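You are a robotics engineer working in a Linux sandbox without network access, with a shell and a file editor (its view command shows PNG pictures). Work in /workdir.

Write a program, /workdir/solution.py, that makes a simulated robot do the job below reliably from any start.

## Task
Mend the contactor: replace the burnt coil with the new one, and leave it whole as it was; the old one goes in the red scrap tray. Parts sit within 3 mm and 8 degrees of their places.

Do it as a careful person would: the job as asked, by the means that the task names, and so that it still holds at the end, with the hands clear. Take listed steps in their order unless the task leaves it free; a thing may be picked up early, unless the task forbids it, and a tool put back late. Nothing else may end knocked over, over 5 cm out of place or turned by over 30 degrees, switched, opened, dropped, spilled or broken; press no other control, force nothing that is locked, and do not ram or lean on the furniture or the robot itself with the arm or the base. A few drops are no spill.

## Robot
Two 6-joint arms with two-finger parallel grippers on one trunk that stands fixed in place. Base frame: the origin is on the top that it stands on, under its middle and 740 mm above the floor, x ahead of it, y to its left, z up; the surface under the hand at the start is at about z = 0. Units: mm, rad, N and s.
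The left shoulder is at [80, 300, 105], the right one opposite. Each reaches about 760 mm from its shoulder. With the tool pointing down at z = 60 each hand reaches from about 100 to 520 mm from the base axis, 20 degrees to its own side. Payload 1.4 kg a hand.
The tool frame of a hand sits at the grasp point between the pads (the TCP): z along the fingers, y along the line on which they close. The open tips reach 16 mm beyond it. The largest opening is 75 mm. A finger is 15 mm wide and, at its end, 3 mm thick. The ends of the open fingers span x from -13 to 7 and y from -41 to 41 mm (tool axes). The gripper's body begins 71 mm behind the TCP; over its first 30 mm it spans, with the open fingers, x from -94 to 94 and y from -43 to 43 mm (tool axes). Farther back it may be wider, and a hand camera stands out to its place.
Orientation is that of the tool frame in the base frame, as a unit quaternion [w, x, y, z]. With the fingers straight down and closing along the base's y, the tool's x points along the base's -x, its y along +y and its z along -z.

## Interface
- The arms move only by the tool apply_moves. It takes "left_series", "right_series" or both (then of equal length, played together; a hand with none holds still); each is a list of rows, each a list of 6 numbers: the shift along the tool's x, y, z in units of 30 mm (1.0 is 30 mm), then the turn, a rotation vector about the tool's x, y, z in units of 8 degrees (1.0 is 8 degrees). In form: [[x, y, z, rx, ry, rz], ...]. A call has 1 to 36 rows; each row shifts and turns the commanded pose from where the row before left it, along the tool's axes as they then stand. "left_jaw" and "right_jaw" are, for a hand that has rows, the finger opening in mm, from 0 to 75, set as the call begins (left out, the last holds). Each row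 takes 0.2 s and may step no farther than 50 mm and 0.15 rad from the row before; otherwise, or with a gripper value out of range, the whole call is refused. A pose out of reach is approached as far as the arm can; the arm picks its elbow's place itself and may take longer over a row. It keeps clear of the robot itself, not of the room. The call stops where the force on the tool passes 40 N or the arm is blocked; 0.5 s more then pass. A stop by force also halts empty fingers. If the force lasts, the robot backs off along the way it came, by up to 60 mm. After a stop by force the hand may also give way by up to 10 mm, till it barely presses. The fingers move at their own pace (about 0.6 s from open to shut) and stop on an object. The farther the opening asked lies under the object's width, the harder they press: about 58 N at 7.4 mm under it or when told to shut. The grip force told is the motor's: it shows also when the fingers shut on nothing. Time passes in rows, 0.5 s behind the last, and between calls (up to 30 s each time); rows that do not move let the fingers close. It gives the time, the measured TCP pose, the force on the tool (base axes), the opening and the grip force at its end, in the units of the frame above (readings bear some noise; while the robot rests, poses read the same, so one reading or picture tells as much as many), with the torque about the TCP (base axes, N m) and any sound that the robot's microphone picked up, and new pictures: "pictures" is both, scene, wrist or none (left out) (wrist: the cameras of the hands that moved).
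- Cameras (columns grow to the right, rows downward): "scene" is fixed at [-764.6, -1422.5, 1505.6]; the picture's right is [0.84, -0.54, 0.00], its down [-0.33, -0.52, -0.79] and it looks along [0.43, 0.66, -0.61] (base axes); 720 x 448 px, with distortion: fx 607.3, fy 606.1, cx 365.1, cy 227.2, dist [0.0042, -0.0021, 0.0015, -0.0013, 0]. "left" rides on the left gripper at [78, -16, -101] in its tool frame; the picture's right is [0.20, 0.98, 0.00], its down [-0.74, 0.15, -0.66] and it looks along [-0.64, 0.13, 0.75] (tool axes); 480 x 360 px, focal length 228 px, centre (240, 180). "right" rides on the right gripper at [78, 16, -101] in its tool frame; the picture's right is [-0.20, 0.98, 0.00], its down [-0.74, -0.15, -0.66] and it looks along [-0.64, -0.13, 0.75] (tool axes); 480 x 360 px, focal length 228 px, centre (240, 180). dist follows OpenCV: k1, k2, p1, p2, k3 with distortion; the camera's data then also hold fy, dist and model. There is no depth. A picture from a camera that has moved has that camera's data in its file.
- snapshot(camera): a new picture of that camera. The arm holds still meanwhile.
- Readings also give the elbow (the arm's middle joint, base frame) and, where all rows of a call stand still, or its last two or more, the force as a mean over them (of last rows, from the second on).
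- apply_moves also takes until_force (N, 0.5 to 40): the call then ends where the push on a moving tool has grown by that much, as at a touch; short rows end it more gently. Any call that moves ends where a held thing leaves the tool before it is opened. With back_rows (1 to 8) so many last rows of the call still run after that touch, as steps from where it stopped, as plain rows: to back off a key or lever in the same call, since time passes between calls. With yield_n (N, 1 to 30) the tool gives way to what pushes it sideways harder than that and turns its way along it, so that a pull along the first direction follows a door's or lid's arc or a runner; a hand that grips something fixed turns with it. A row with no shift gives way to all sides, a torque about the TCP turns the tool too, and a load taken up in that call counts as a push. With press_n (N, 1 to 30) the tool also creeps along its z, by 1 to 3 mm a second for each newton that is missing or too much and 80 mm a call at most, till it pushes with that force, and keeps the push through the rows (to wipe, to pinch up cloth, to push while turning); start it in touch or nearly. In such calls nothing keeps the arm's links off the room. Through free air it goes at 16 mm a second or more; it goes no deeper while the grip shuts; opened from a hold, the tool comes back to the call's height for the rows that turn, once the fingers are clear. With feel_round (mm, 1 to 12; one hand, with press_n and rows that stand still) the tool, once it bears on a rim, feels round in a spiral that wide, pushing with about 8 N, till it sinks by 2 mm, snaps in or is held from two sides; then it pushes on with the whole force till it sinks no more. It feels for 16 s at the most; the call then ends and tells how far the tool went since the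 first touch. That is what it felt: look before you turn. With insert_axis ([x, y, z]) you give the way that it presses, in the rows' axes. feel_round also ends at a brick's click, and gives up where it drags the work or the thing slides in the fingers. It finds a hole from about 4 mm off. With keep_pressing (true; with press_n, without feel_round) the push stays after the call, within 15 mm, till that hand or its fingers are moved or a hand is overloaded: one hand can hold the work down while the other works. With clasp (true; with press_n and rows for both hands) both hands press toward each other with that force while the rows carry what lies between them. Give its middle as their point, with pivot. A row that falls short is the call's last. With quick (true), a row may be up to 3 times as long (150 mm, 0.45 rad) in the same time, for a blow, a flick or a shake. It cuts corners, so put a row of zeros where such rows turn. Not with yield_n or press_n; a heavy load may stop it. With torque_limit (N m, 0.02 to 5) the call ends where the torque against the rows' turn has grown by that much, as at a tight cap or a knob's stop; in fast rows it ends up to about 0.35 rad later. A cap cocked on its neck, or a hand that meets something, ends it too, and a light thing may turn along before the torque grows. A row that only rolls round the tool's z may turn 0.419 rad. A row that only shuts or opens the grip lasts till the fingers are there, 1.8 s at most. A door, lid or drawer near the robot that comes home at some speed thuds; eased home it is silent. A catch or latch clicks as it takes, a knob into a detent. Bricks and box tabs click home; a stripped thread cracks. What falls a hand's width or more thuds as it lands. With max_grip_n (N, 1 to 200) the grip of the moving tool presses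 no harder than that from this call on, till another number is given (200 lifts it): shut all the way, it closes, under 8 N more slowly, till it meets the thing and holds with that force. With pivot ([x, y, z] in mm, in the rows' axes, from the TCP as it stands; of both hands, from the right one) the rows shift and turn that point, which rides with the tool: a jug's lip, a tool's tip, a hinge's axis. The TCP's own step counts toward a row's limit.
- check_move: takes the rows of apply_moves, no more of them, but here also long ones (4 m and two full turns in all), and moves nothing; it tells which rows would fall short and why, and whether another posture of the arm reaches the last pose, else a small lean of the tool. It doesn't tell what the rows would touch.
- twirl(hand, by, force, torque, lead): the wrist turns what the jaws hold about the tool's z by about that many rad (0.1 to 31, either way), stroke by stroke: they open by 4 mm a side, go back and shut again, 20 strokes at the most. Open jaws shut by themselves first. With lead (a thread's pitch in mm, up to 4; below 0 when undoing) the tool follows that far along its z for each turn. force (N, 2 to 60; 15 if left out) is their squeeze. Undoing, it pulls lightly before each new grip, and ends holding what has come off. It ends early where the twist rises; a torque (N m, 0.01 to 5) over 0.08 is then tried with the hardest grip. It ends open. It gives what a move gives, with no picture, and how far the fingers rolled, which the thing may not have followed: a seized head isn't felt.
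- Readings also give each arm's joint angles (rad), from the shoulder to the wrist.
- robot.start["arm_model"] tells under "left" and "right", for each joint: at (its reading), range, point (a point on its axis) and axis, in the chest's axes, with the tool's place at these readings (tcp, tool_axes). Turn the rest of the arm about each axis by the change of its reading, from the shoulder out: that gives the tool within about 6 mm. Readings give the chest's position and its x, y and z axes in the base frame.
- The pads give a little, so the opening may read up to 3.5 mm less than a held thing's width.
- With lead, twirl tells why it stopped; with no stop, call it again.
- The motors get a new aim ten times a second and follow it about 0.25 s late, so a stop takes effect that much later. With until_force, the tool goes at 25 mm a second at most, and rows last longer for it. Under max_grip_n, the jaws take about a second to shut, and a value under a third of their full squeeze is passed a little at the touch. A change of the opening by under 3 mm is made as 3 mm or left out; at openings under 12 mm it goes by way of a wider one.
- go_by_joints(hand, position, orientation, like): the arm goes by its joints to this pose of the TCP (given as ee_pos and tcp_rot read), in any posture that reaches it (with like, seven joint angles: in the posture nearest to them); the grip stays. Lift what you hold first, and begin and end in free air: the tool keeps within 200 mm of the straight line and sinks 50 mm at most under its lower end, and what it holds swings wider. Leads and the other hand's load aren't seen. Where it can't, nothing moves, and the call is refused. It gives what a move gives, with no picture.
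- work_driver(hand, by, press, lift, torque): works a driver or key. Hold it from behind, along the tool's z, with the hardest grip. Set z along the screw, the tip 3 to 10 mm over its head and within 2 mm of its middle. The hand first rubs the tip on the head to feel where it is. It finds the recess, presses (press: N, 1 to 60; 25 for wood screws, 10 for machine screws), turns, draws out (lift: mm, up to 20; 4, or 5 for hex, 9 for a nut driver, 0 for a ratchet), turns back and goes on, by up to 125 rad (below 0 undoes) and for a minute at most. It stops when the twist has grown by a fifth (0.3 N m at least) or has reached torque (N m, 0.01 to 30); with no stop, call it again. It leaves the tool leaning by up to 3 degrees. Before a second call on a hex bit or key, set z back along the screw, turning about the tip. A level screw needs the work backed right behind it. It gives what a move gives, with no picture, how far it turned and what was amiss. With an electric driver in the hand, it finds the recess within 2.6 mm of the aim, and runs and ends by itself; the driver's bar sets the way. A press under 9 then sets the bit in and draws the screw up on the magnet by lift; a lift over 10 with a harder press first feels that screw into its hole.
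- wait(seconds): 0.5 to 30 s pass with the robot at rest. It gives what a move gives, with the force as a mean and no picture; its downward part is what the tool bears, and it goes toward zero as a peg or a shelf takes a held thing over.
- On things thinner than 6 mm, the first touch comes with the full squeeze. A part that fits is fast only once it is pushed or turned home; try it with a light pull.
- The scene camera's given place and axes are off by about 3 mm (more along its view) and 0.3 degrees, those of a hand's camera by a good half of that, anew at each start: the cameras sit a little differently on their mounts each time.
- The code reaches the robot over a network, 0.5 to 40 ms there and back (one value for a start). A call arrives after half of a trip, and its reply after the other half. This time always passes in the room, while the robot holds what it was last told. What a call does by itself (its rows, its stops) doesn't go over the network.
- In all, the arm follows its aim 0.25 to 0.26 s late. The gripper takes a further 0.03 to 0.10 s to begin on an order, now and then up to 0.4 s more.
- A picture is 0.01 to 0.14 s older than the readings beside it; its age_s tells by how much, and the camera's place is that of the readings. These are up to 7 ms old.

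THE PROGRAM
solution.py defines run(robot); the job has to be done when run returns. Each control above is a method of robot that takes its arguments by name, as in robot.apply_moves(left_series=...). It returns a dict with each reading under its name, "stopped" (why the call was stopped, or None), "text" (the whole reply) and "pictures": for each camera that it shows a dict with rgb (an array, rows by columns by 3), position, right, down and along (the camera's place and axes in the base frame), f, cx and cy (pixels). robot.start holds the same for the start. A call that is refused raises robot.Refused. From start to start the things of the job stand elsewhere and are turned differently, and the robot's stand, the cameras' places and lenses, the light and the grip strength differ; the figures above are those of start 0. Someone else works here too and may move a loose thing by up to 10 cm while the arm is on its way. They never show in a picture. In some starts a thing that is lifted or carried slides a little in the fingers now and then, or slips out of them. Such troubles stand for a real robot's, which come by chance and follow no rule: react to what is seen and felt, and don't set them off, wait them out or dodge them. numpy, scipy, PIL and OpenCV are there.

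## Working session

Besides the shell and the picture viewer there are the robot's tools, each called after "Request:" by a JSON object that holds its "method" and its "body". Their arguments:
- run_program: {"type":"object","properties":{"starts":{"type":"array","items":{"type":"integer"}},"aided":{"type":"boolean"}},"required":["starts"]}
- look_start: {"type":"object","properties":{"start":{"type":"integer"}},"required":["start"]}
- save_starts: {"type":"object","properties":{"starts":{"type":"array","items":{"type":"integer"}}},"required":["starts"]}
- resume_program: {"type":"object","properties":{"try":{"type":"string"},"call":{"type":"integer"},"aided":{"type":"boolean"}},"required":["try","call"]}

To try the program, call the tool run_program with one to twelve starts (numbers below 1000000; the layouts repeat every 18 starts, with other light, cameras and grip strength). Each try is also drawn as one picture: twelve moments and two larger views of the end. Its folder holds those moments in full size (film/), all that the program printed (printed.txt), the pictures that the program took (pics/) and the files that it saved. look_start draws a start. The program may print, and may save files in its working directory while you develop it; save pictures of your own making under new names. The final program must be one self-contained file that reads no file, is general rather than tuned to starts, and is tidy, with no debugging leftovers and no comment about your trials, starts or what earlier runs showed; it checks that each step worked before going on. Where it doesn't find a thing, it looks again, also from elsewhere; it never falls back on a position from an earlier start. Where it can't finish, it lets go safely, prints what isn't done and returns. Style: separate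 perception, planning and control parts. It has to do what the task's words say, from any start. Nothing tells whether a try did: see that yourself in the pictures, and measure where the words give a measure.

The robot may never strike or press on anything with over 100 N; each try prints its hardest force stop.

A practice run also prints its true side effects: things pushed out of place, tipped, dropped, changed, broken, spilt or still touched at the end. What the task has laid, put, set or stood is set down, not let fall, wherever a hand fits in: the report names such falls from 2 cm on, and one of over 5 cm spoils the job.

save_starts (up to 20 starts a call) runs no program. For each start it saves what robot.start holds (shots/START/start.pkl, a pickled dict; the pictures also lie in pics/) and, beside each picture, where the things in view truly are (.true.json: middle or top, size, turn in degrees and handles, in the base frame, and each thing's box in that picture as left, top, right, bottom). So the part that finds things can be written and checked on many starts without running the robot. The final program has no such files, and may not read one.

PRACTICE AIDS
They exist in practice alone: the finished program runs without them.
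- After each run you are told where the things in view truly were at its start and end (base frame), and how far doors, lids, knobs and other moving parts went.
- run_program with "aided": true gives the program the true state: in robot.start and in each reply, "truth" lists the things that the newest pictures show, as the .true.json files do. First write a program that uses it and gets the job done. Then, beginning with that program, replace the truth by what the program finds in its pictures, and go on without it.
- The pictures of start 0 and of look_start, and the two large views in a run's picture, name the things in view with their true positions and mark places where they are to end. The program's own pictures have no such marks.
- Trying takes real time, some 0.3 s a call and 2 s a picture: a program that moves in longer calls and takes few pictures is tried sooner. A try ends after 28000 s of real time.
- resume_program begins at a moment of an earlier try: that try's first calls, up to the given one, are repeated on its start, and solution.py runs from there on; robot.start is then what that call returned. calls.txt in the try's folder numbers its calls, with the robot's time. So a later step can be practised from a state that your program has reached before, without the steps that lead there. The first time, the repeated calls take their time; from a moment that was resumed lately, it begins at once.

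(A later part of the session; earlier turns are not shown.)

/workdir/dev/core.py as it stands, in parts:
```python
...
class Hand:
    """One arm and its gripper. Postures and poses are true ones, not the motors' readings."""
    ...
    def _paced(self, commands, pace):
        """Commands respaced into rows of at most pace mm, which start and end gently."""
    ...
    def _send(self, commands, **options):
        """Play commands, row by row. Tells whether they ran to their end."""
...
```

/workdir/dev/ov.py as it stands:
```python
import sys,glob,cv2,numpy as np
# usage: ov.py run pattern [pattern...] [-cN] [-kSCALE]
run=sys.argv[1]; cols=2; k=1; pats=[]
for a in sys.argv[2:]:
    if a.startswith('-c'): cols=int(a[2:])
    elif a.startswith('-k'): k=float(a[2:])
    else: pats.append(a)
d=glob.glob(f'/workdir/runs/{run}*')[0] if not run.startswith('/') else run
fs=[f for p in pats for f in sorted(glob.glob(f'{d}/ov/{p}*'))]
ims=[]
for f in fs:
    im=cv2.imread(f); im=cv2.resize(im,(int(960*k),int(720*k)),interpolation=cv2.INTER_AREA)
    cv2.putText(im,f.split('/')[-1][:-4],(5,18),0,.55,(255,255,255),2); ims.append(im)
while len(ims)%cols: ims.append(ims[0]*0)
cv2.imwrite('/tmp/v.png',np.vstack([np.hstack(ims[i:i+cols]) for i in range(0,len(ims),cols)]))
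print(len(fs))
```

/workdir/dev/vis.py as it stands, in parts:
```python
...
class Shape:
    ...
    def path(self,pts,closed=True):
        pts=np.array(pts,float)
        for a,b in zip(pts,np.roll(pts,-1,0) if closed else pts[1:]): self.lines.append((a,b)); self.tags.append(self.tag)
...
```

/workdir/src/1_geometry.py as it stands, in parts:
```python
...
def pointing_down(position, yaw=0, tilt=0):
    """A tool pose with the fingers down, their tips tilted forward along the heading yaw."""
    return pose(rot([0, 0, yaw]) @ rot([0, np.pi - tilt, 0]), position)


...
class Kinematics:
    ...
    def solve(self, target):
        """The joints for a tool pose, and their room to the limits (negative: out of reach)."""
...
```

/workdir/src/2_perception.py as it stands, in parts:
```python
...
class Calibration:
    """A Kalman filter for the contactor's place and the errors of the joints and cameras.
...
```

```bash
cd /workdir; d=$(ls -d runs/*|tail -1); awk '/bring cover contactor/{f=1} f' $d/log.txt | cut -c1-220 | sed 's/  */ /g' | head -60; python dev/ov.py 011 247 233_ 158_held 190_held 229_held -k0.6 -c3
```

```text
[233 t 367.7] > bring cover contactor
[233 t 367.7] > take cover contactor
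[233 t 367.7] > approach cover contactor
[233 t 367.7] plan cover->contactor cost 1.9 left w58 grip-tilt 25 final=True target [297. 53.07 26. ] yaw 0.6 tilt 0.0
[233 t 367.7] plan cover->contactor cost 2.1 left w58 grip-tilt 20 final=True target [297. 53.07 26. ] yaw 0.6 tilt 0.0
[233 t 367.7] > park
[233 t 367.7] > travel right
[235 t 369.9] move left 4r d=[ 0. -0. 0.] {'left_jaw': 75.0} -> [299.7 43.8 153.8] F[-0.9 1.6 -1.2] w75.0 g0.0 
[235 t 369.9] > travel left
[236 t 373.5] move left 15r d=[-58.66 244.5 26.88] -> [371.7 286.7 133.4] F[ 1.2 -0.5 0.9] w75.0 g0.1 
[236 t 373.5] > look_at cover left
[237 t 373.5] snapshot left
[237 t 373.5] view left anchored=False q=0.02 n=15 innov [0. 0. 0.] [0. 0. 0.] None C=[297. 53.07 0. ] yaw 0.6 tilt 0.0
[237 t 373.5] locate cover r25 score 1.64 q 0.94 n 260 [355.94 292.02 -2.22] yaw 1.1 tilt 0.9 ERR [-8.61 5.52 -2.17] yaw 1.1
[237 t 373.5] > go
[238 t 375.4] move left 5r d=[13.2 -1.02 10.45] -> [364.7 286. 117.9] F[1.7 0.3 1.7] w75.0 g0.1 
[238 t 375.4] > look_at cover left
[239 t 375.4] snapshot left
[239 t 375.4] view left anchored=False q=0.14 n=31 innov [0. 0. 0.] [0. 0. 0.] None C=[297. 53.07 0. ] yaw 0.6 tilt 0.0
[239 t 375.4] locate cover r25 score 1.91 q 0.80 n 410 [355.95 291.46 -3.07] yaw 1.1 tilt 1.0 ERR [-8.7 4.77 -3.03] yaw 1.1
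[239 t 375.4] > feel_down
[240 t 379.9] move left 17r d=[29.97 -1.61 60.86] {'until_force': 6} -> [364.7 284.7 56. ] F[ 0.9 -0.2 1. ] w75.0 g0.0 
[240 t 379.9] > look_at cover left
[241 t 379.9] snapshot left
[241 t 379.9] view left anchored=False q=0.00 n=0 innov [0. 0. 0.] [0. 0. 0.] None C=[297. 53.07 0. ] yaw 0.6 tilt 0.0
[241 t 379.9] locate cover r25 score 2.04 q 0.60 n 576 [356.25 290.33 -2.98] yaw 0.9 tilt 0.9 ERR [-8.61 3.64 -2.93] yaw 0.9
[241 t 379.9] > grasp cover 58
[242 t 381.8] move left 4r d=[0. 0. 0.] {'left_jaw': 48.0} -> [364.6 285.1 55.7] F[ 0.2 -0.3 0.9] w57.8 g55.1 
[242 t 381.8] > draw_up 30 False left
[242 t 381.8] > go 3 14
[243 t 383.8] move left 7r d=[-22.55 -0.79 -36.39] -> [360.3 284.3 82.9] F[ 0.9 0.1 -2.9] w57.8 g54.7 
[244 t 385.1] move left 4r d=[ 2.05 -1.68 1.94] -> [361.5 283.8 85.5] F[-0.2 0.9 -1.3] w57.8 g55.5 
[245 t 386.4] move left 4r d=[-6.86 -0.29 1.37] -> [362.6 283.6 85.5] F[-1.3 0.3 -2.3] w57.8 g55.3 
[245 t 386.4] > fit_in left
[245 t 386.4] > travel left
[246 t 390.6] move left 18r d=[ 29.06 -237.15 -117.58] -> [297.7 44. 181. ] F[ 2.3 -1.6 -1.2] w57.8 g55.5 
[246 t 390.6] > line_up 98 left
[247 t 390.6] snapshot left
[247 t 390.6] view left anchored=False q=0.80 n=61 innov [0. 0. 0.] [0. 0. 0.] None C=[297. 53.07 0. ] yaw 0.6 tilt 0.0
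[247 t 390.6] TROUBLE Trouble('the cover and its seat do not both show')
[247 t 390.6] Traceback (most recent call last):
 File "/workdir/dev/shim.py", line 70, in run
 try: c.run(Robot(robot))
 ~~~~~^^^^^^^^^^^^^^
 File "/workdir/dev/core.py", line 1546, in run
 Job(robot).work()
 ~~~~~~~~~~~~~~~^^
 File "/workdir/dev/shim.py", line 57, in g
 try: r=f(self,*a,**k)
 ~^^^^^^^^^^^^^
 File "/workdir/dev/core.py", line 1540, in work
 self.bring(name, place)
 ~~~~~~~~~~^^^^^^^^^^^^^
 File "/workdir/dev/shim.py", line 57, in g
 try: r=f(self,*a,**k)
 ~^^^^^^^^^^^^^
 File "/workdir/dev/core.py", line 1531, in bring
 self.fit_in(plan.hand, plan.target)
 ~~~~~~~~~~~^^^^^^^^^^^^^^^^^^^^^^^^
 File "/workdir/dev/shim.py", line 57, in g
6
```

View /tmp/v.png

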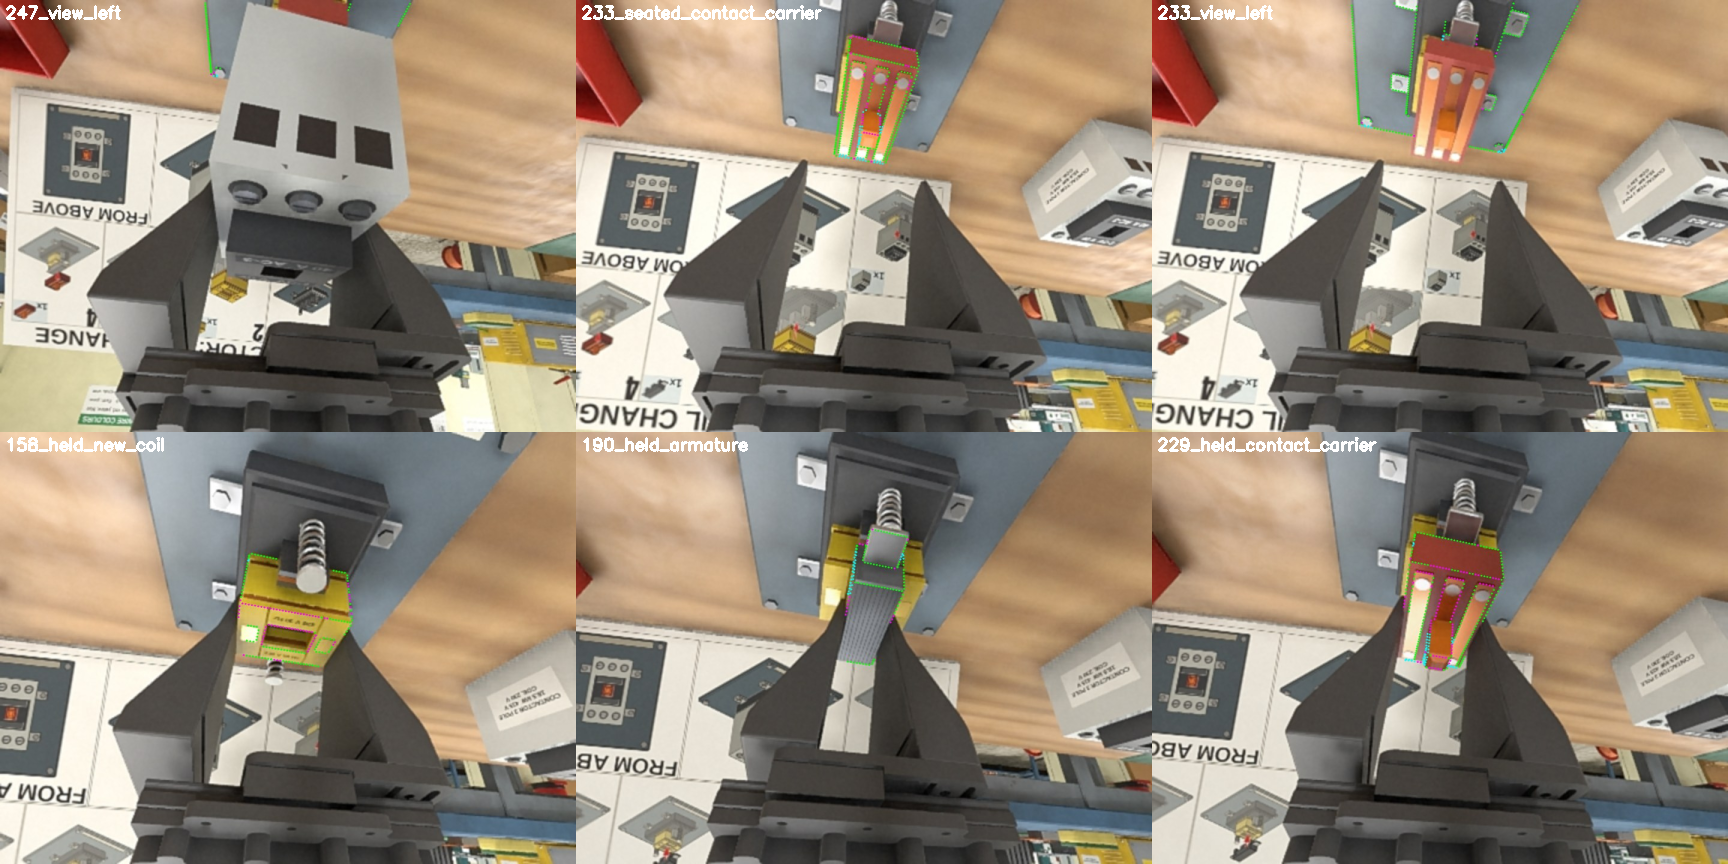

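```bash
cd /workdir; cat > /tmp/a1.py <<'EOF'
import pickle,numpy as np,sys
np.set_printoptions(precision=2,suppress=True,linewidth=220,formatter={'float':lambda x:f'{x:5.2f}'})
M=pickle.load(open('/workdir/runs/011_start3/moves.pkl','rb'))
for m in M:
    if 124<=m['n']<=155 or 210<=m['n']<=226:
        print(m['n'],len(m['cmds']),'dc',np.degrees(m['c1']-m['c0']),'dr',np.degrees(m['r1']-m['r0']),'lead',np.degrees(m['c1']-m['r1']))
import matplotlib; matplotlib.use('Agg')
EOF
python /tmp/a1.py 2>&1 | tail -50
```

```text
124 5 dc [-0.37 -2.06 -6.37  7.81 -1.07 -0.18] dr [-0.40 -1.60 -5.21  7.51 -0.40 -0.06] lead [ 0.12 -0.63 -0.94  0.86 -0.34 -0.01]
125 14 dc [10.42 27.05 -36.11  1.14 -4.67 -37.25] dr [10.54 26.01 -37.41  2.41 -4.70 -36.90] lead [-0.00  0.62  0.53 -0.50 -0.29 -0.36]
127 3 dc [-0.49 -0.23  0.06 -0.16  0.21  0.62] dr [-0.34  0.00  0.34 -0.29  0.00  0.00] lead [-0.15  0.38  0.24 -0.38 -0.09  0.33]
128 3 dc [-0.00 -0.23 -1.31  0.75  0.21  0.13] dr [-0.06  0.00 -0.34  0.17  0.11  0.06] lead [-0.10  0.15 -0.65  0.16  0.01  0.40]
130 3 dc [-0.28 -0.93  1.40 -0.95 -0.29 -0.02] dr [-0.11 -0.11  0.40 -0.40  0.00  0.11] lead [-0.27 -0.66  0.32 -0.39 -0.28  0.26]
131 3 dc [-0.11 -0.23  0.04  0.19 -0.07 -0.67] dr [ 0.00 -0.11  0.00  0.00 -0.11  0.00] lead [-0.38 -0.78  0.34 -0.22 -0.24 -0.42]
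132 3 dc [-0.11 -0.12  0.04  0.19  0.40 -0.12] dr [-0.29 -0.46  0.23  0.00  0.11 -0.40] lead [-0.21 -0.44  0.15 -0.03  0.04 -0.13]
133 3 dc [ 0.53  1.39 -1.04  0.19 -0.29  0.77] dr [ 0.29  0.17 -0.11  0.00 -0.11  0.11] lead [ 0.07  0.78 -0.70  0.16 -0.13  0.43]
135 8 dc [ 0.22  0.79  4.62 -4.71  0.83  0.49] dr [ 0.17  0.69  3.61 -4.18  0.52  0.80] lead [ 0.17  0.89  0.31 -0.37  0.18  0.12]
137 3 dc [ 0.16 -0.90  0.18  0.10 -0.30 -0.65] dr [ 0.00 -0.06  0.52 -0.52  0.00 -0.23] lead [ 0.33 -0.09 -0.07  0.23 -0.04 -0.23]
138 3 dc [ 0.16 -0.55 -0.96  0.89 -0.23 -0.04] dr [ 0.11  0.00 -0.23  0.92 -0.11  0.00] lead [ 0.37 -0.64 -0.64  0.20 -0.16 -0.24]
139 3 dc [ 0.05 -0.09 -0.11 -0.97  0.38 -0.04] dr [ 0.11 -0.11 -0.40 -0.29  0.11 -0.06] lead [ 0.30 -0.62 -0.29 -0.29  0.11 -0.22]
140 3 dc [-0.42  0.14  0.86 -0.10 -0.30  0.12] dr [-0.23 -0.23  0.29 -0.52 -0.11  0.00] lead [ 0.12 -0.25  0.14  0.18 -0.08 -0.10]
142 3 dc [-0.00  0.96 -0.90  0.94  0.36  0.44] dr [ 0.00  0.11 -0.06  0.63  0.00  0.00] lead [ 0.11  0.44 -0.71  0.49  0.29  0.34]
143 3 dc [-0.00  0.20 -0.18  0.04  0.06  0.09] dr [-0.06  0.00  0.00  0.00  0.00  0.00] lead [ 0.17  0.64 -0.89  0.51  0.35  0.43]
144 3 dc [ 0.06  0.05 -0.18  0.04  0.06  0.09] dr [ 0.17  0.23 -0.52  0.29  0.17  0.17] lead [ 0.06  0.45 -0.55  0.27  0.24  0.34]
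145 3 dc [-0.32 -1.05  1.02 -0.77 -0.57 -0.52] dr [-0.17  0.00  0.11 -0.52 -0.06  0.00] lead [-0.09 -0.53  0.37  0.11 -0.27 -0.18]
147 3 dc [ 0.21 -0.19  0.21  0.62  0.47 -0.06] dr [ 0.06 -0.34  0.69  0.11  0.00 -0.17] lead [ 0.06 -0.37 -0.11  0.61  0.20 -0.07]
148 3 dc [-0.14  0.93 -1.02  0.25  0.14  0.46] dr [-0.06  0.00  0.00  0.00  0.00  0.00] lead [-0.02  0.58 -1.01  0.86  0.34  0.39]
149 3 dc [ 0.21  0.16 -0.48  0.25  0.08  0.14] dr [ 0.00  0.00 -0.69  0.29  0.00  0.06] lead [ 0.18  0.73 -0.80  0.82  0.42  0.47]
150 3 dc [ 0.03  0.16  1.14 -0.23  0.08  0.08] dr [ 0.17  0.34  0.06  0.11  0.06  0.11] lead [ 0.05  0.55  0.42  0.25  0.44  0.44]
152 3 dc [-0.35 -1.07  0.23 -0.94  0.01 -0.72] dr [-0.29 -0.11  0.11 -0.40  0.00 -0.17] lead [-0.02 -0.41  0.53 -0.28  0.44 -0.11]
153 3 dc [ 0.37 -0.06  0.12  0.68  0.01  0.31] dr [ 0.11  0.00  0.11  0.11  0.00  0.00] lead [ 0.17 -0.47  0.54  0.23  0.45  0.19]
155 9 dc [ 0.11  1.93  4.85 -6.35 -0.11  0.16] dr [ 0.06  0.80  5.10 -6.02  0.00  0.06] lead [ 0.23  0.66  0.29 -0.11  0.34  0.30]
210 3 dc [-0.37 -0.20 -0.41  0.03 -0.08 -0.80] dr [-0.17 -0.29 -0.80  0.29 -0.11 -0.11] lead [-0.27 -0.39 -0.36  0.06 -0.26 -0.40]
211 21 dc [-25.31  9.60 -25.40 20.62 16.74 63.57] dr [-25.73  9.28 -26.30 21.31 15.81 62.51] lead [ 0.15 -0.11  0.34 -0.63  0.67  0.66]
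213 3 dc [-0.43  1.28 -1.58  1.34 -1.21 -0.65] dr [-0.17  0.40 -0.29  0.40 -0.23 -0.11] lead [-0.11  0.76 -0.95  0.31 -0.52 -0.06]
214 3 dc [ 0.34  0.15 -0.40 -0.08 -0.10  0.04] dr [ 0.11  0.11 -0.17  0.00 -0.17  0.00] lead [ 0.12  0.72 -0.98  0.24 -0.40 -0.02]
215 3 dc [-0.31  0.03 -0.22 -0.08  0.45  0.04] dr [-0.23  0.11 -0.34 -0.23  0.00  0.00] lead [ 0.04  0.64 -0.86  0.39  0.05  0.02]
216 3 dc [ 0.31 -0.48  0.71  0.22  0.45  0.04] dr [ 0.11  0.00  0.00  0.23  0.11  0.00] lead [ 0.23  0.17 -0.10  0.37  0.39  0.06]
218 3 dc [ 0.16 -0.82  0.69 -0.60  0.15 -0.10] dr [ 0.11  0.00  0.23 -0.11  0.29  0.00] lead [ 0.28 -0.66  0.37 -0.14  0.25 -0.04]
219 3 dc [ 0.04 -0.15 -0.26  0.02 -0.98 -0.10] dr [ 0.06 -0.11  0.00  0.00 -0.29  0.00] lead [ 0.26 -0.69  0.13 -0.12 -0.31 -0.15]
221 3 dc [ 0.10  0.25 -0.29 -0.08 -0.09 -0.04] dr [ 0.00  0.00  0.00  0.00  0.00  0.00] lead [ 0.37 -0.44 -0.16 -0.19 -0.42 -0.19]
222 3 dc [ 0.10  0.25 -0.29 -0.05 -0.09 -0.04] dr [ 0.11  0.00  0.00  0.00 -0.11 -0.06] lead [ 0.35 -0.19 -0.45 -0.24 -0.39 -0.17]
224 7 dc [ 0.11  0.66  4.11 -3.42  0.48  0.70] dr [ 0.00  0.00  3.67 -3.78  0.11  0.29] lead [ 0.47  0.47 -0.00  0.12 -0.03  0.25]
226 5 dc [ 0.08  0.28  2.28 -2.63  0.11 -0.82] dr [ 0.23  0.11  2.12 -2.41  0.00 -0.23] lead [ 0.31  0.63  0.35 -0.10  0.07 -0.23]
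Traceback (most recent call last):
  File "/tmp/a1.py", line 7, in <module>
    import matplotlib; matplotlib.use('Agg')
    ^^^^^^^^^^^^^^^^^
ModuleNotFoundError: No module named 'matplotlib'
```

```bash
cd /workdir; cat > dev/exp1.py <<'EOF'
import sys,pickle; sys.path.insert(0,'/workdir/dev')
import numpy as np, core as c
def run(robot):
    cal=c.Calibration(); h=c.Hand(robot,'left',cal); out=[]
    def send(cmds,tag):
        h._send(list(cmds)); out.append((tag,h.command.copy(),h.reading.copy()))
    q0=h.arm.solve(c.pointing_down((260,200,150),0,.3))[0]
    send(h._paced([q0],25),'go')
    d=np.radians(1); rng=np.random.default_rng(1)
    for k in list(range(1,20))+list(range(19,-20,-1))+list(range(-19,10)):
        send([q0+k*.08*d],'stair')
    w=np.array([.27,.53,.59,.38,.45,.39])*d
    for rep in range(10):
        q=q0+rng.normal(size=6)*.3*d
        send([q-1.3*d,q-1.3*d,q-.8*d,q-.4*d,q],'side+')
    for rep in range(10):
        q=q0+rng.normal(size=6)*.3*d
        send([q+1.3*d,q+1.3*d,q+.8*d,q+.4*d,q],'side-')
    for rep in range(12):
        q=q0+rng.normal(size=6)*.3*d
        send([q+w*a*(-1)**i for i,a in enumerate(np.linspace(3,.6,10))]+[q],'dither1')
    for rep in range(12):
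        q=q0+rng.normal(size=6)*.3*d
        send([q+w*a*(-1)**i for i,a in enumerate(np.linspace(1.9,.8,8)) for _ in (0,1)]+[q],'dither2')
    pickle.dump(out,open('exp.pkl','wb'))
EOF
cat > solution.py <<'EOF'
import sys; sys.path.insert(0,'/workdir/dev')
from exp1 import run
EOF
```

```text
(no output)
```

Request:
{"method": "run_program", "body": {"starts": [3,20]}}

```text
start 3: the program ran to its end; ended at 202 s after 132 calls; force stops 0; side effects: none; picture: runs/012_start3/film.png
truly, at the start (base frame, mm): new coil middle [231.0, 180.0, 15.0], turned -43.0 degrees; contact carrier middle [300.0, 50.0, 91.0], turned -90.0 degrees; contactor cover middle [300.0, 50.0, 70.0], turned -90.0 degrees; red scrap tray top [320.0, -220.0, 3.0], turned -90.0 degrees; red scrap tray middle [320.0, -220.0, 20.0], turned -90.0 degrees; parts box middle [620.0, -420.0, 25.0], turned -96.0 degrees; contactor leaflet middle [535.0, -32.0, 133.0], turned -86.0 degrees
truly, at the end (base frame, mm): new coil middle [231.0, 180.0, 15.0], turned -43.0 degrees; contact carrier middle [300.0, 50.0, 91.0], turned -90.0 degrees; contactor cover middle [300.0, 50.0, 70.0], turned -90.0 degrees; red scrap tray top [320.0, -220.0, 3.0], turned -90.0 degrees; red scrap tray middle [320.0, -220.0, 20.0], turned -90.0 degrees; parts box middle [620.0, -420.0, 25.0], turned -96.0 degrees; contactor leaflet middle [535.0, -32.0, 133.0], turned -86.0 degrees

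start 20: the program ran to its end; ended at 202 s after 132 calls; force stops 0; side effects: none; picture: runs/012_start20/film.png
truly, at the start (base frame, mm): new coil middle [165.0, 163.0, 15.0], turned 65.0 degrees; contactor cover middle [350.0, 100.0, 70.0], turned -90.0 degrees; red scrap tray top [370.0, -170.0, 3.0], turned -90.0 degrees; red scrap tray middle [370.0, -170.0, 20.0], turned -90.0 degrees; contactor leaflet middle [580.0, 220.0, 133.0], turned -96.0 degrees; parts box middle [670.0, -370.0, 25.0], turned -96.0 degrees
truly, at the end (base frame, mm): new coil middle [165.0, 163.0, 15.0], turned 65.0 degrees; contactor cover middle [350.0, 100.0, 70.0], turned -90.0 degrees; red scrap tray top [370.0, -170.0, 3.0], turned -90.0 degrees; red scrap tray middle [370.0, -170.0, 20.0], turned -90.0 degrees; parts box middle [670.0, -370.0, 25.0], turned -96.0 degrees; contactor leaflet middle [580.0, 220.0, 133.0], turned -96.0 degrees
```

```bash
cd /workdir; cat > /tmp/a2.py <<'EOF'
import pickle,numpy as np,sys,glob
np.set_printoptions(precision=2,suppress=True,linewidth=220,formatter={'float':lambda x:f'{x:5.2f}'})
for k,f in enumerate(sorted(glob.glob('/workdir/runs/*/exp.pkl'))):
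    M=pickle.load(open(f,'rb')); print(f); q0=M[0][1]
    if k==0:
      for t,cm,r in M:
        if t=='stair': print(f'{np.degrees(cm-q0)[0]:5.2f}',np.degrees(r-q0),np.degrees(cm-r))
    for tag in('side+','side-','dither1','dither2'):
        L=np.degrees([cm-r for t,cm,r in M if t==tag]); print(tag,L.mean(0),L.std(0))
EOF
python /tmp/a2.py
```

```text
/workdir/runs/012_start20/exp.pkl
 0.08 [-0.21  0.46 -0.48  0.49 -0.54 -0.07] [ 0.29 -0.38  0.56 -0.41  0.62  0.15]
 0.16 [-0.21  0.35 -0.31  0.49 -0.31 -0.07] [ 0.37 -0.19  0.47 -0.33  0.47  0.23]
 0.24 [-0.04  0.35  0.09  0.27 -0.25 -0.07] [ 0.28 -0.11  0.15 -0.03  0.49  0.31]
 0.32 [-0.04  0.35  0.09  0.27 -0.25 -0.07] [ 0.36 -0.03  0.23  0.05  0.57  0.39]
 0.40 [ 0.19  0.35  0.09  0.27  0.09 -0.07] [ 0.21  0.05  0.31  0.13  0.31  0.47]
 0.48 [ 0.36  0.35  0.09  0.27  0.15  0.33] [ 0.12  0.13  0.39  0.21  0.33  0.15]
 0.56 [ 0.48  0.35  0.20  0.27  0.15  0.33] [ 0.08  0.21  0.36  0.29  0.41  0.23]
 0.64 [ 0.48  0.35  0.20  0.27  0.15  0.33] [ 0.16  0.29  0.44  0.37  0.49  0.31]
 0.72 [ 0.48  0.35  0.49  0.27  0.15  0.33] [ 0.24  0.37  0.23  0.45  0.57  0.39]
 0.80 [ 0.59  0.46  0.49  0.27  0.38  0.73] [ 0.21  0.34  0.31  0.53  0.42  0.07]
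 0.88 [ 0.76  0.75  0.49  0.38  0.49  0.73] [ 0.12  0.13  0.39  0.50  0.39  0.15]
 0.96 [ 0.76  0.69  0.49  0.38  0.49  0.73] [ 0.20  0.27  0.47  0.58  0.47  0.23]
 1.04 [ 0.76  0.69  0.78  0.38  0.49  0.73] [ 0.28  0.35  0.26  0.66  0.55  0.31]
 1.12 [ 0.99  0.98  0.78  0.78  0.66  0.73] [ 0.13  0.14  0.34  0.34  0.46  0.39]
 1.20 [ 0.99  0.98  0.89  0.78  0.66  0.73] [ 0.21  0.22  0.31  0.42  0.54  0.47]
 1.28 [ 0.99  0.98  0.89  0.78  0.78  1.02] [ 0.29  0.30  0.39  0.50  0.50  0.26]
 1.36 [ 1.05  1.27  0.89  0.95  0.89  1.02] [ 0.31  0.09  0.47  0.41  0.47  0.34]
 1.44 [ 1.17  1.27  0.89  0.95  0.89  1.02] [ 0.27  0.17  0.55  0.49  0.55  0.42]
 1.52 [ 1.28  1.49  1.01  1.30  1.07  1.02] [ 0.24  0.03  0.51  0.22  0.45  0.50]
 1.52 [ 1.28  1.49  1.01  1.30  1.07  1.02] [ 0.24  0.03  0.51  0.22  0.45  0.50]
 1.44 [ 1.28  1.49  1.01  1.30  1.07  1.24] [ 0.16 -0.05  0.43  0.14  0.37  0.20]
 1.36 [ 1.28  1.49  1.01  1.30  1.07  1.24] [ 0.08 -0.13  0.35  0.06  0.29  0.12]
 1.28 [ 1.05  1.49  1.01  1.30  0.95  1.24] [ 0.23 -0.21  0.27 -0.02  0.33  0.04]
 1.20 [ 1.17  1.49  1.01  1.30  0.95  1.24] [ 0.03 -0.29  0.19 -0.10  0.25 -0.04]
 1.12 [ 1.17  1.38  1.01  1.07  1.07  1.24] [-0.05 -0.26  0.11  0.05  0.05 -0.12]
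 1.04 [ 1.17  1.38  1.01  1.07  1.07  1.24] [-0.13 -0.34  0.03 -0.03 -0.03 -0.20]
 0.96 [ 0.99  1.38  1.01  1.07  0.95  1.02] [-0.03 -0.42 -0.05 -0.11  0.01 -0.06]
 0.88 [ 0.99  1.38  1.01  1.07  0.95  1.02] [-0.11 -0.50 -0.13 -0.19 -0.07 -0.14]
 0.80 [ 0.99  1.27  1.01  0.95  0.95  1.13] [-0.19 -0.47 -0.21 -0.15 -0.15 -0.33]
 0.72 [ 1.05  1.27  0.89  0.95  0.95  1.13] [-0.33 -0.55 -0.17 -0.23 -0.23 -0.41]
 0.64 [ 0.99  1.15  0.89  0.95  0.95  1.02] [-0.35 -0.51 -0.25 -0.31 -0.31 -0.38]
 0.56 [ 0.88  0.98  0.89  0.67  0.95  1.02] [-0.32 -0.42 -0.33 -0.11 -0.39 -0.46]
 0.48 [ 0.99  0.98  0.89  0.67  0.95  1.02] [-0.51 -0.50 -0.41 -0.19 -0.47 -0.54]
 0.40 [ 0.48  0.75  0.89  0.49  0.55  0.84] [-0.08 -0.35 -0.49 -0.09 -0.15 -0.44]
 0.32 [ 0.48  0.75  0.89  0.49  0.55  0.84] [-0.16 -0.43 -0.57 -0.17 -0.23 -0.52]
 0.24 [ 0.36  0.58  0.60  0.38  0.55  0.33] [-0.12 -0.34 -0.36 -0.14 -0.31 -0.09]
 0.16 [ 0.36  0.58  0.60  0.38  0.55  0.33] [-0.20 -0.42 -0.44 -0.22 -0.39 -0.17]
 0.08 [ 0.36  0.58  0.60  0.38  0.55  0.33] [-0.28 -0.50 -0.52 -0.30 -0.47 -0.25]
 0.00 [-0.04  0.46  0.60  0.38  0.15  0.21] [ 0.04 -0.46 -0.60 -0.38 -0.15 -0.21]
-0.08 [ 0.08  0.35  0.49  0.27  0.15  0.21] [-0.16 -0.43 -0.57 -0.35 -0.23 -0.29]
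-0.16 [ 0.08  0.35  0.38  0.09  0.15 -0.07] [-0.24 -0.51 -0.54 -0.25 -0.31 -0.09]
-0.24 [ 0.08  0.18  0.32 -0.02  0.15 -0.07] [-0.32 -0.42 -0.56 -0.22 -0.39 -0.17]
-0.32 [-0.32  0.06  0.20 -0.14 -0.25 -0.24] [ 0.00 -0.38 -0.52 -0.18 -0.07 -0.08]
-0.40 [-0.32  0.18  0.09 -0.14 -0.14 -0.19] [-0.08 -0.58 -0.49 -0.26 -0.26 -0.21]
-0.48 [-0.32 -0.11  0.09 -0.19 -0.14 -0.19] [-0.16 -0.37 -0.57 -0.29 -0.34 -0.29]
-0.56 [-0.32 -0.11 -0.03 -0.31 -0.14 -0.19] [-0.24 -0.45 -0.53 -0.25 -0.42 -0.37]
-0.64 [-0.32 -0.11 -0.03 -0.31 -0.14 -0.19] [-0.32 -0.53 -0.61 -0.33 -0.50 -0.45]
-0.72 [-0.44 -0.22 -0.08 -0.42 -0.14 -0.19] [-0.28 -0.50 -0.64 -0.30 -0.58 -0.53]
-0.80 [-0.44 -0.22 -0.08 -0.42 -0.14 -0.19] [-0.36 -0.58 -0.72 -0.38 -0.66 -0.61]
-0.88 [-0.55 -0.74 -0.08 -0.82 -0.31 -0.59] [-0.33 -0.14 -0.80 -0.06 -0.57 -0.29]
-0.96 [-0.84 -0.74 -0.08 -0.82 -0.71 -0.76] [-0.12 -0.22 -0.88 -0.14 -0.25 -0.20]
-1.04 [-0.90 -0.74 -0.31 -0.82 -0.71 -0.76] [-0.14 -0.30 -0.73 -0.22 -0.33 -0.28]
-1.12 [-0.90 -0.80 -0.43 -0.82 -0.71 -0.88] [-0.22 -0.32 -0.69 -0.30 -0.41 -0.24]
-1.20 [-0.90 -0.91 -0.48 -0.94 -0.65 -0.99] [-0.30 -0.29 -0.72 -0.26 -0.55 -0.21]
-1.28 [-1.13 -1.14 -0.48 -0.99 -1.05 -1.05] [-0.15 -0.14 -0.80 -0.29 -0.23 -0.23]
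-1.36 [-1.24 -1.14 -0.48 -0.99 -1.05 -1.05] [-0.12 -0.22 -0.88 -0.37 -0.31 -0.31]
-1.44 [-1.24 -1.14 -0.71 -0.99 -1.05 -1.05] [-0.20 -0.30 -0.73 -0.45 -0.39 -0.39]
-1.52 [-1.24 -1.14 -0.89 -0.99 -1.05 -1.05] [-0.28 -0.38 -0.63 -0.53 -0.47 -0.47]
-1.52 [-1.24 -1.14 -0.89 -0.99 -1.05 -1.05] [-0.28 -0.38 -0.63 -0.53 -0.47 -0.47]
-1.44 [-1.24 -1.14 -0.89 -1.22 -0.94 -1.05] [-0.20 -0.30 -0.55 -0.22 -0.50 -0.39]
-1.36 [-1.24 -1.20 -0.89 -1.34 -1.05 -1.05] [-0.12 -0.16 -0.47 -0.02 -0.31 -0.31]
-1.28 [-1.24 -1.20 -0.89 -1.34 -1.05 -1.05] [-0.04 -0.08 -0.39  0.06 -0.23 -0.23]
-1.20 [-1.24 -1.20 -0.83 -1.34 -1.05 -1.05] [ 0.04 -0.00 -0.37  0.14 -0.15 -0.15]
-1.12 [-1.13 -1.20 -0.83 -1.34 -0.94 -1.05] [ 0.01  0.08 -0.29  0.22 -0.18 -0.07]
-1.04 [-1.13 -1.20 -0.83 -1.34 -0.94 -1.05] [ 0.09  0.16 -0.21  0.30 -0.10  0.01]
-0.96 [-0.90 -1.20 -0.83 -1.34 -0.94 -1.05] [-0.06  0.24 -0.13  0.38 -0.02  0.09]
-0.88 [-0.90 -1.20 -0.83 -1.34 -0.94 -1.05] [ 0.02  0.32 -0.05  0.46  0.06  0.17]
-0.80 [-0.90 -1.20 -0.83 -1.34 -0.94 -0.99] [ 0.10  0.40  0.03  0.54  0.14  0.19]
-0.72 [-1.01 -1.03 -0.83 -1.22 -0.94 -0.99] [ 0.29  0.31  0.11  0.50  0.22  0.27]
-0.64 [-0.84 -1.03 -0.83 -1.11 -0.71 -0.88] [ 0.20  0.39  0.19  0.47  0.07  0.24]
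-0.56 [-0.84 -1.03 -0.83 -1.11 -0.71 -0.88] [ 0.28  0.47  0.27  0.55  0.15  0.32]
-0.48 [-0.73 -0.74 -0.71 -0.82 -0.71 -0.76] [ 0.25  0.26  0.23  0.34  0.23  0.28]
-0.40 [-0.73 -0.74 -0.71 -0.82 -0.71 -0.76] [ 0.33  0.34  0.31  0.42  0.31  0.36]
-0.32 [-0.55 -0.74 -0.43 -0.71 -0.54 -0.76] [ 0.23  0.42  0.11  0.39  0.22  0.44]
-0.24 [-0.44 -0.63 -0.43 -0.71 -0.42 -0.47] [ 0.20  0.39  0.19  0.47  0.18  0.23]
-0.16 [-0.32 -0.63 -0.43 -0.71 -0.42 -0.36] [ 0.16  0.47  0.27  0.55  0.26  0.20]
-0.08 [-0.21 -0.63 -0.08 -0.71 -0.31 -0.36] [ 0.13  0.55  0.00  0.63  0.23  0.28]
 0.00 [-0.21 -0.63 -0.08 -0.71 -0.31 -0.36] [ 0.21  0.63  0.08  0.71  0.31  0.36]
 0.08 [-0.21 -0.22 -0.08 -0.19 -0.31 -0.19] [ 0.29  0.30  0.16  0.27  0.39  0.27]
 0.16 [-0.15 -0.22 -0.08 -0.19 -0.31 -0.19] [ 0.31  0.38  0.24  0.35  0.47  0.35]
 0.24 [-0.15 -0.22 -0.08 -0.19 -0.31 -0.19] [ 0.39  0.46  0.32  0.43  0.55  0.43]
 0.32 [ 0.08  0.06 -0.03 -0.02 -0.02 -0.19] [ 0.24  0.26  0.35  0.34  0.34  0.51]
 0.40 [ 0.08 -0.05  0.09 -0.02 -0.02 -0.19] [ 0.32  0.45  0.31  0.42  0.42  0.59]
 0.48 [ 0.19  0.06  0.09  0.09  0.09  0.16] [ 0.29  0.42  0.39  0.39  0.39  0.32]
 0.56 [ 0.36  0.29  0.32  0.21  0.26  0.21] [ 0.20  0.27  0.24  0.35  0.30  0.35]
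 0.64 [ 0.59  0.29  0.32  0.21  0.38  0.21] [ 0.05  0.35  0.32  0.43  0.26  0.43]
 0.72 [ 0.65  0.58  0.38  0.38  0.66  0.61] [ 0.07  0.14  0.34  0.34  0.06  0.11]
side+ [ 0.18  0.34  0.42  0.44  0.22  0.19] [ 0.08  0.13  0.11  0.08  0.09  0.11]
side- [-0.33 -0.61 -0.43 -0.39 -0.47 -0.49] [ 0.12  0.08  0.10  0.09  0.08  0.14]
dither1 [-0.11 -0.15  0.10 -0.03 -0.08 -0.09] [ 0.08  0.08  0.10  0.11  0.07  0.10]
dither2 [-0.10 -0.09  0.12 -0.10 -0.05 -0.07] [ 0.08  0.07  0.08  0.08  0.09  0.14]
/workdir/runs/012_start3/exp.pkl
side+ [ 0.11  0.32  0.41  0.37  0.29  0.22] [ 0.20  0.10  0.20  0.18  0.11  0.22]
side- [-0.41 -0.63 -0.39 -0.51 -0.45 -0.59] [ 0.09  0.16  0.13  0.08  0.05  0.16]
dither1 [-0.14 -0.09  0.02  0.01 -0.13 -0.13] [ 0.15  0.13  0.12  0.12  0.07  0.15]
dither2 [-0.29  0.01  0.07 -0.09 -0.11 -0.35] [ 0.14  0.10  0.12  0.09  0.09  0.12]
```

```bash
cd /workdir; head -24 runs/011_start3/calls.txt | cut -c1-150; wc -l runs/011_start3/calls.txt; tail -3 runs/011_start3/calls.txt | cut -c1-150; ls runs/011_start3/pics | head -20; head -30 runs/011_start3/log.txt | grep -c snapshot
```

```text
1 6.0 s apply_moves
2 8.9 s apply_moves
3 9.0 s snapshot
4 9.0 s snapshot
5 9.0 s snapshot
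6 28.0 s apply_moves
7 28.0 s check_move
8 31.2 s apply_moves
9 31.2 s snapshot
10 33.5 s apply_moves
11 34.8 s apply_moves
12 34.8 s snapshot
13 39.1 s apply_moves
14 39.2 s snapshot
15 40.9 s apply_moves
16 42.3 s apply_moves
17 43.6 s apply_moves
18 44.9 s apply_moves
19 46.2 s apply_moves
20 47.6 s apply_moves
21 48.9 s apply_moves
22 50.2 s apply_moves
23 51.6 s apply_moves
24 52.9 s apply_moves
247 runs/011_start3/calls.txt
245 386.4 s apply_moves
246 390.6 s apply_moves
247 390.6 s snapshot
000_left.json
000_left.png
000_right.json
000_right.png
000_scene.json
000_scene.png
004_scene.json
004_scene.png
005_right.json
005_right.png
006_left.json
006_left.png
011_left.json
011_left.png
015_left.json
015_left.png
018_left.json
018_left.png
039_left.json
039_left.png
4
```

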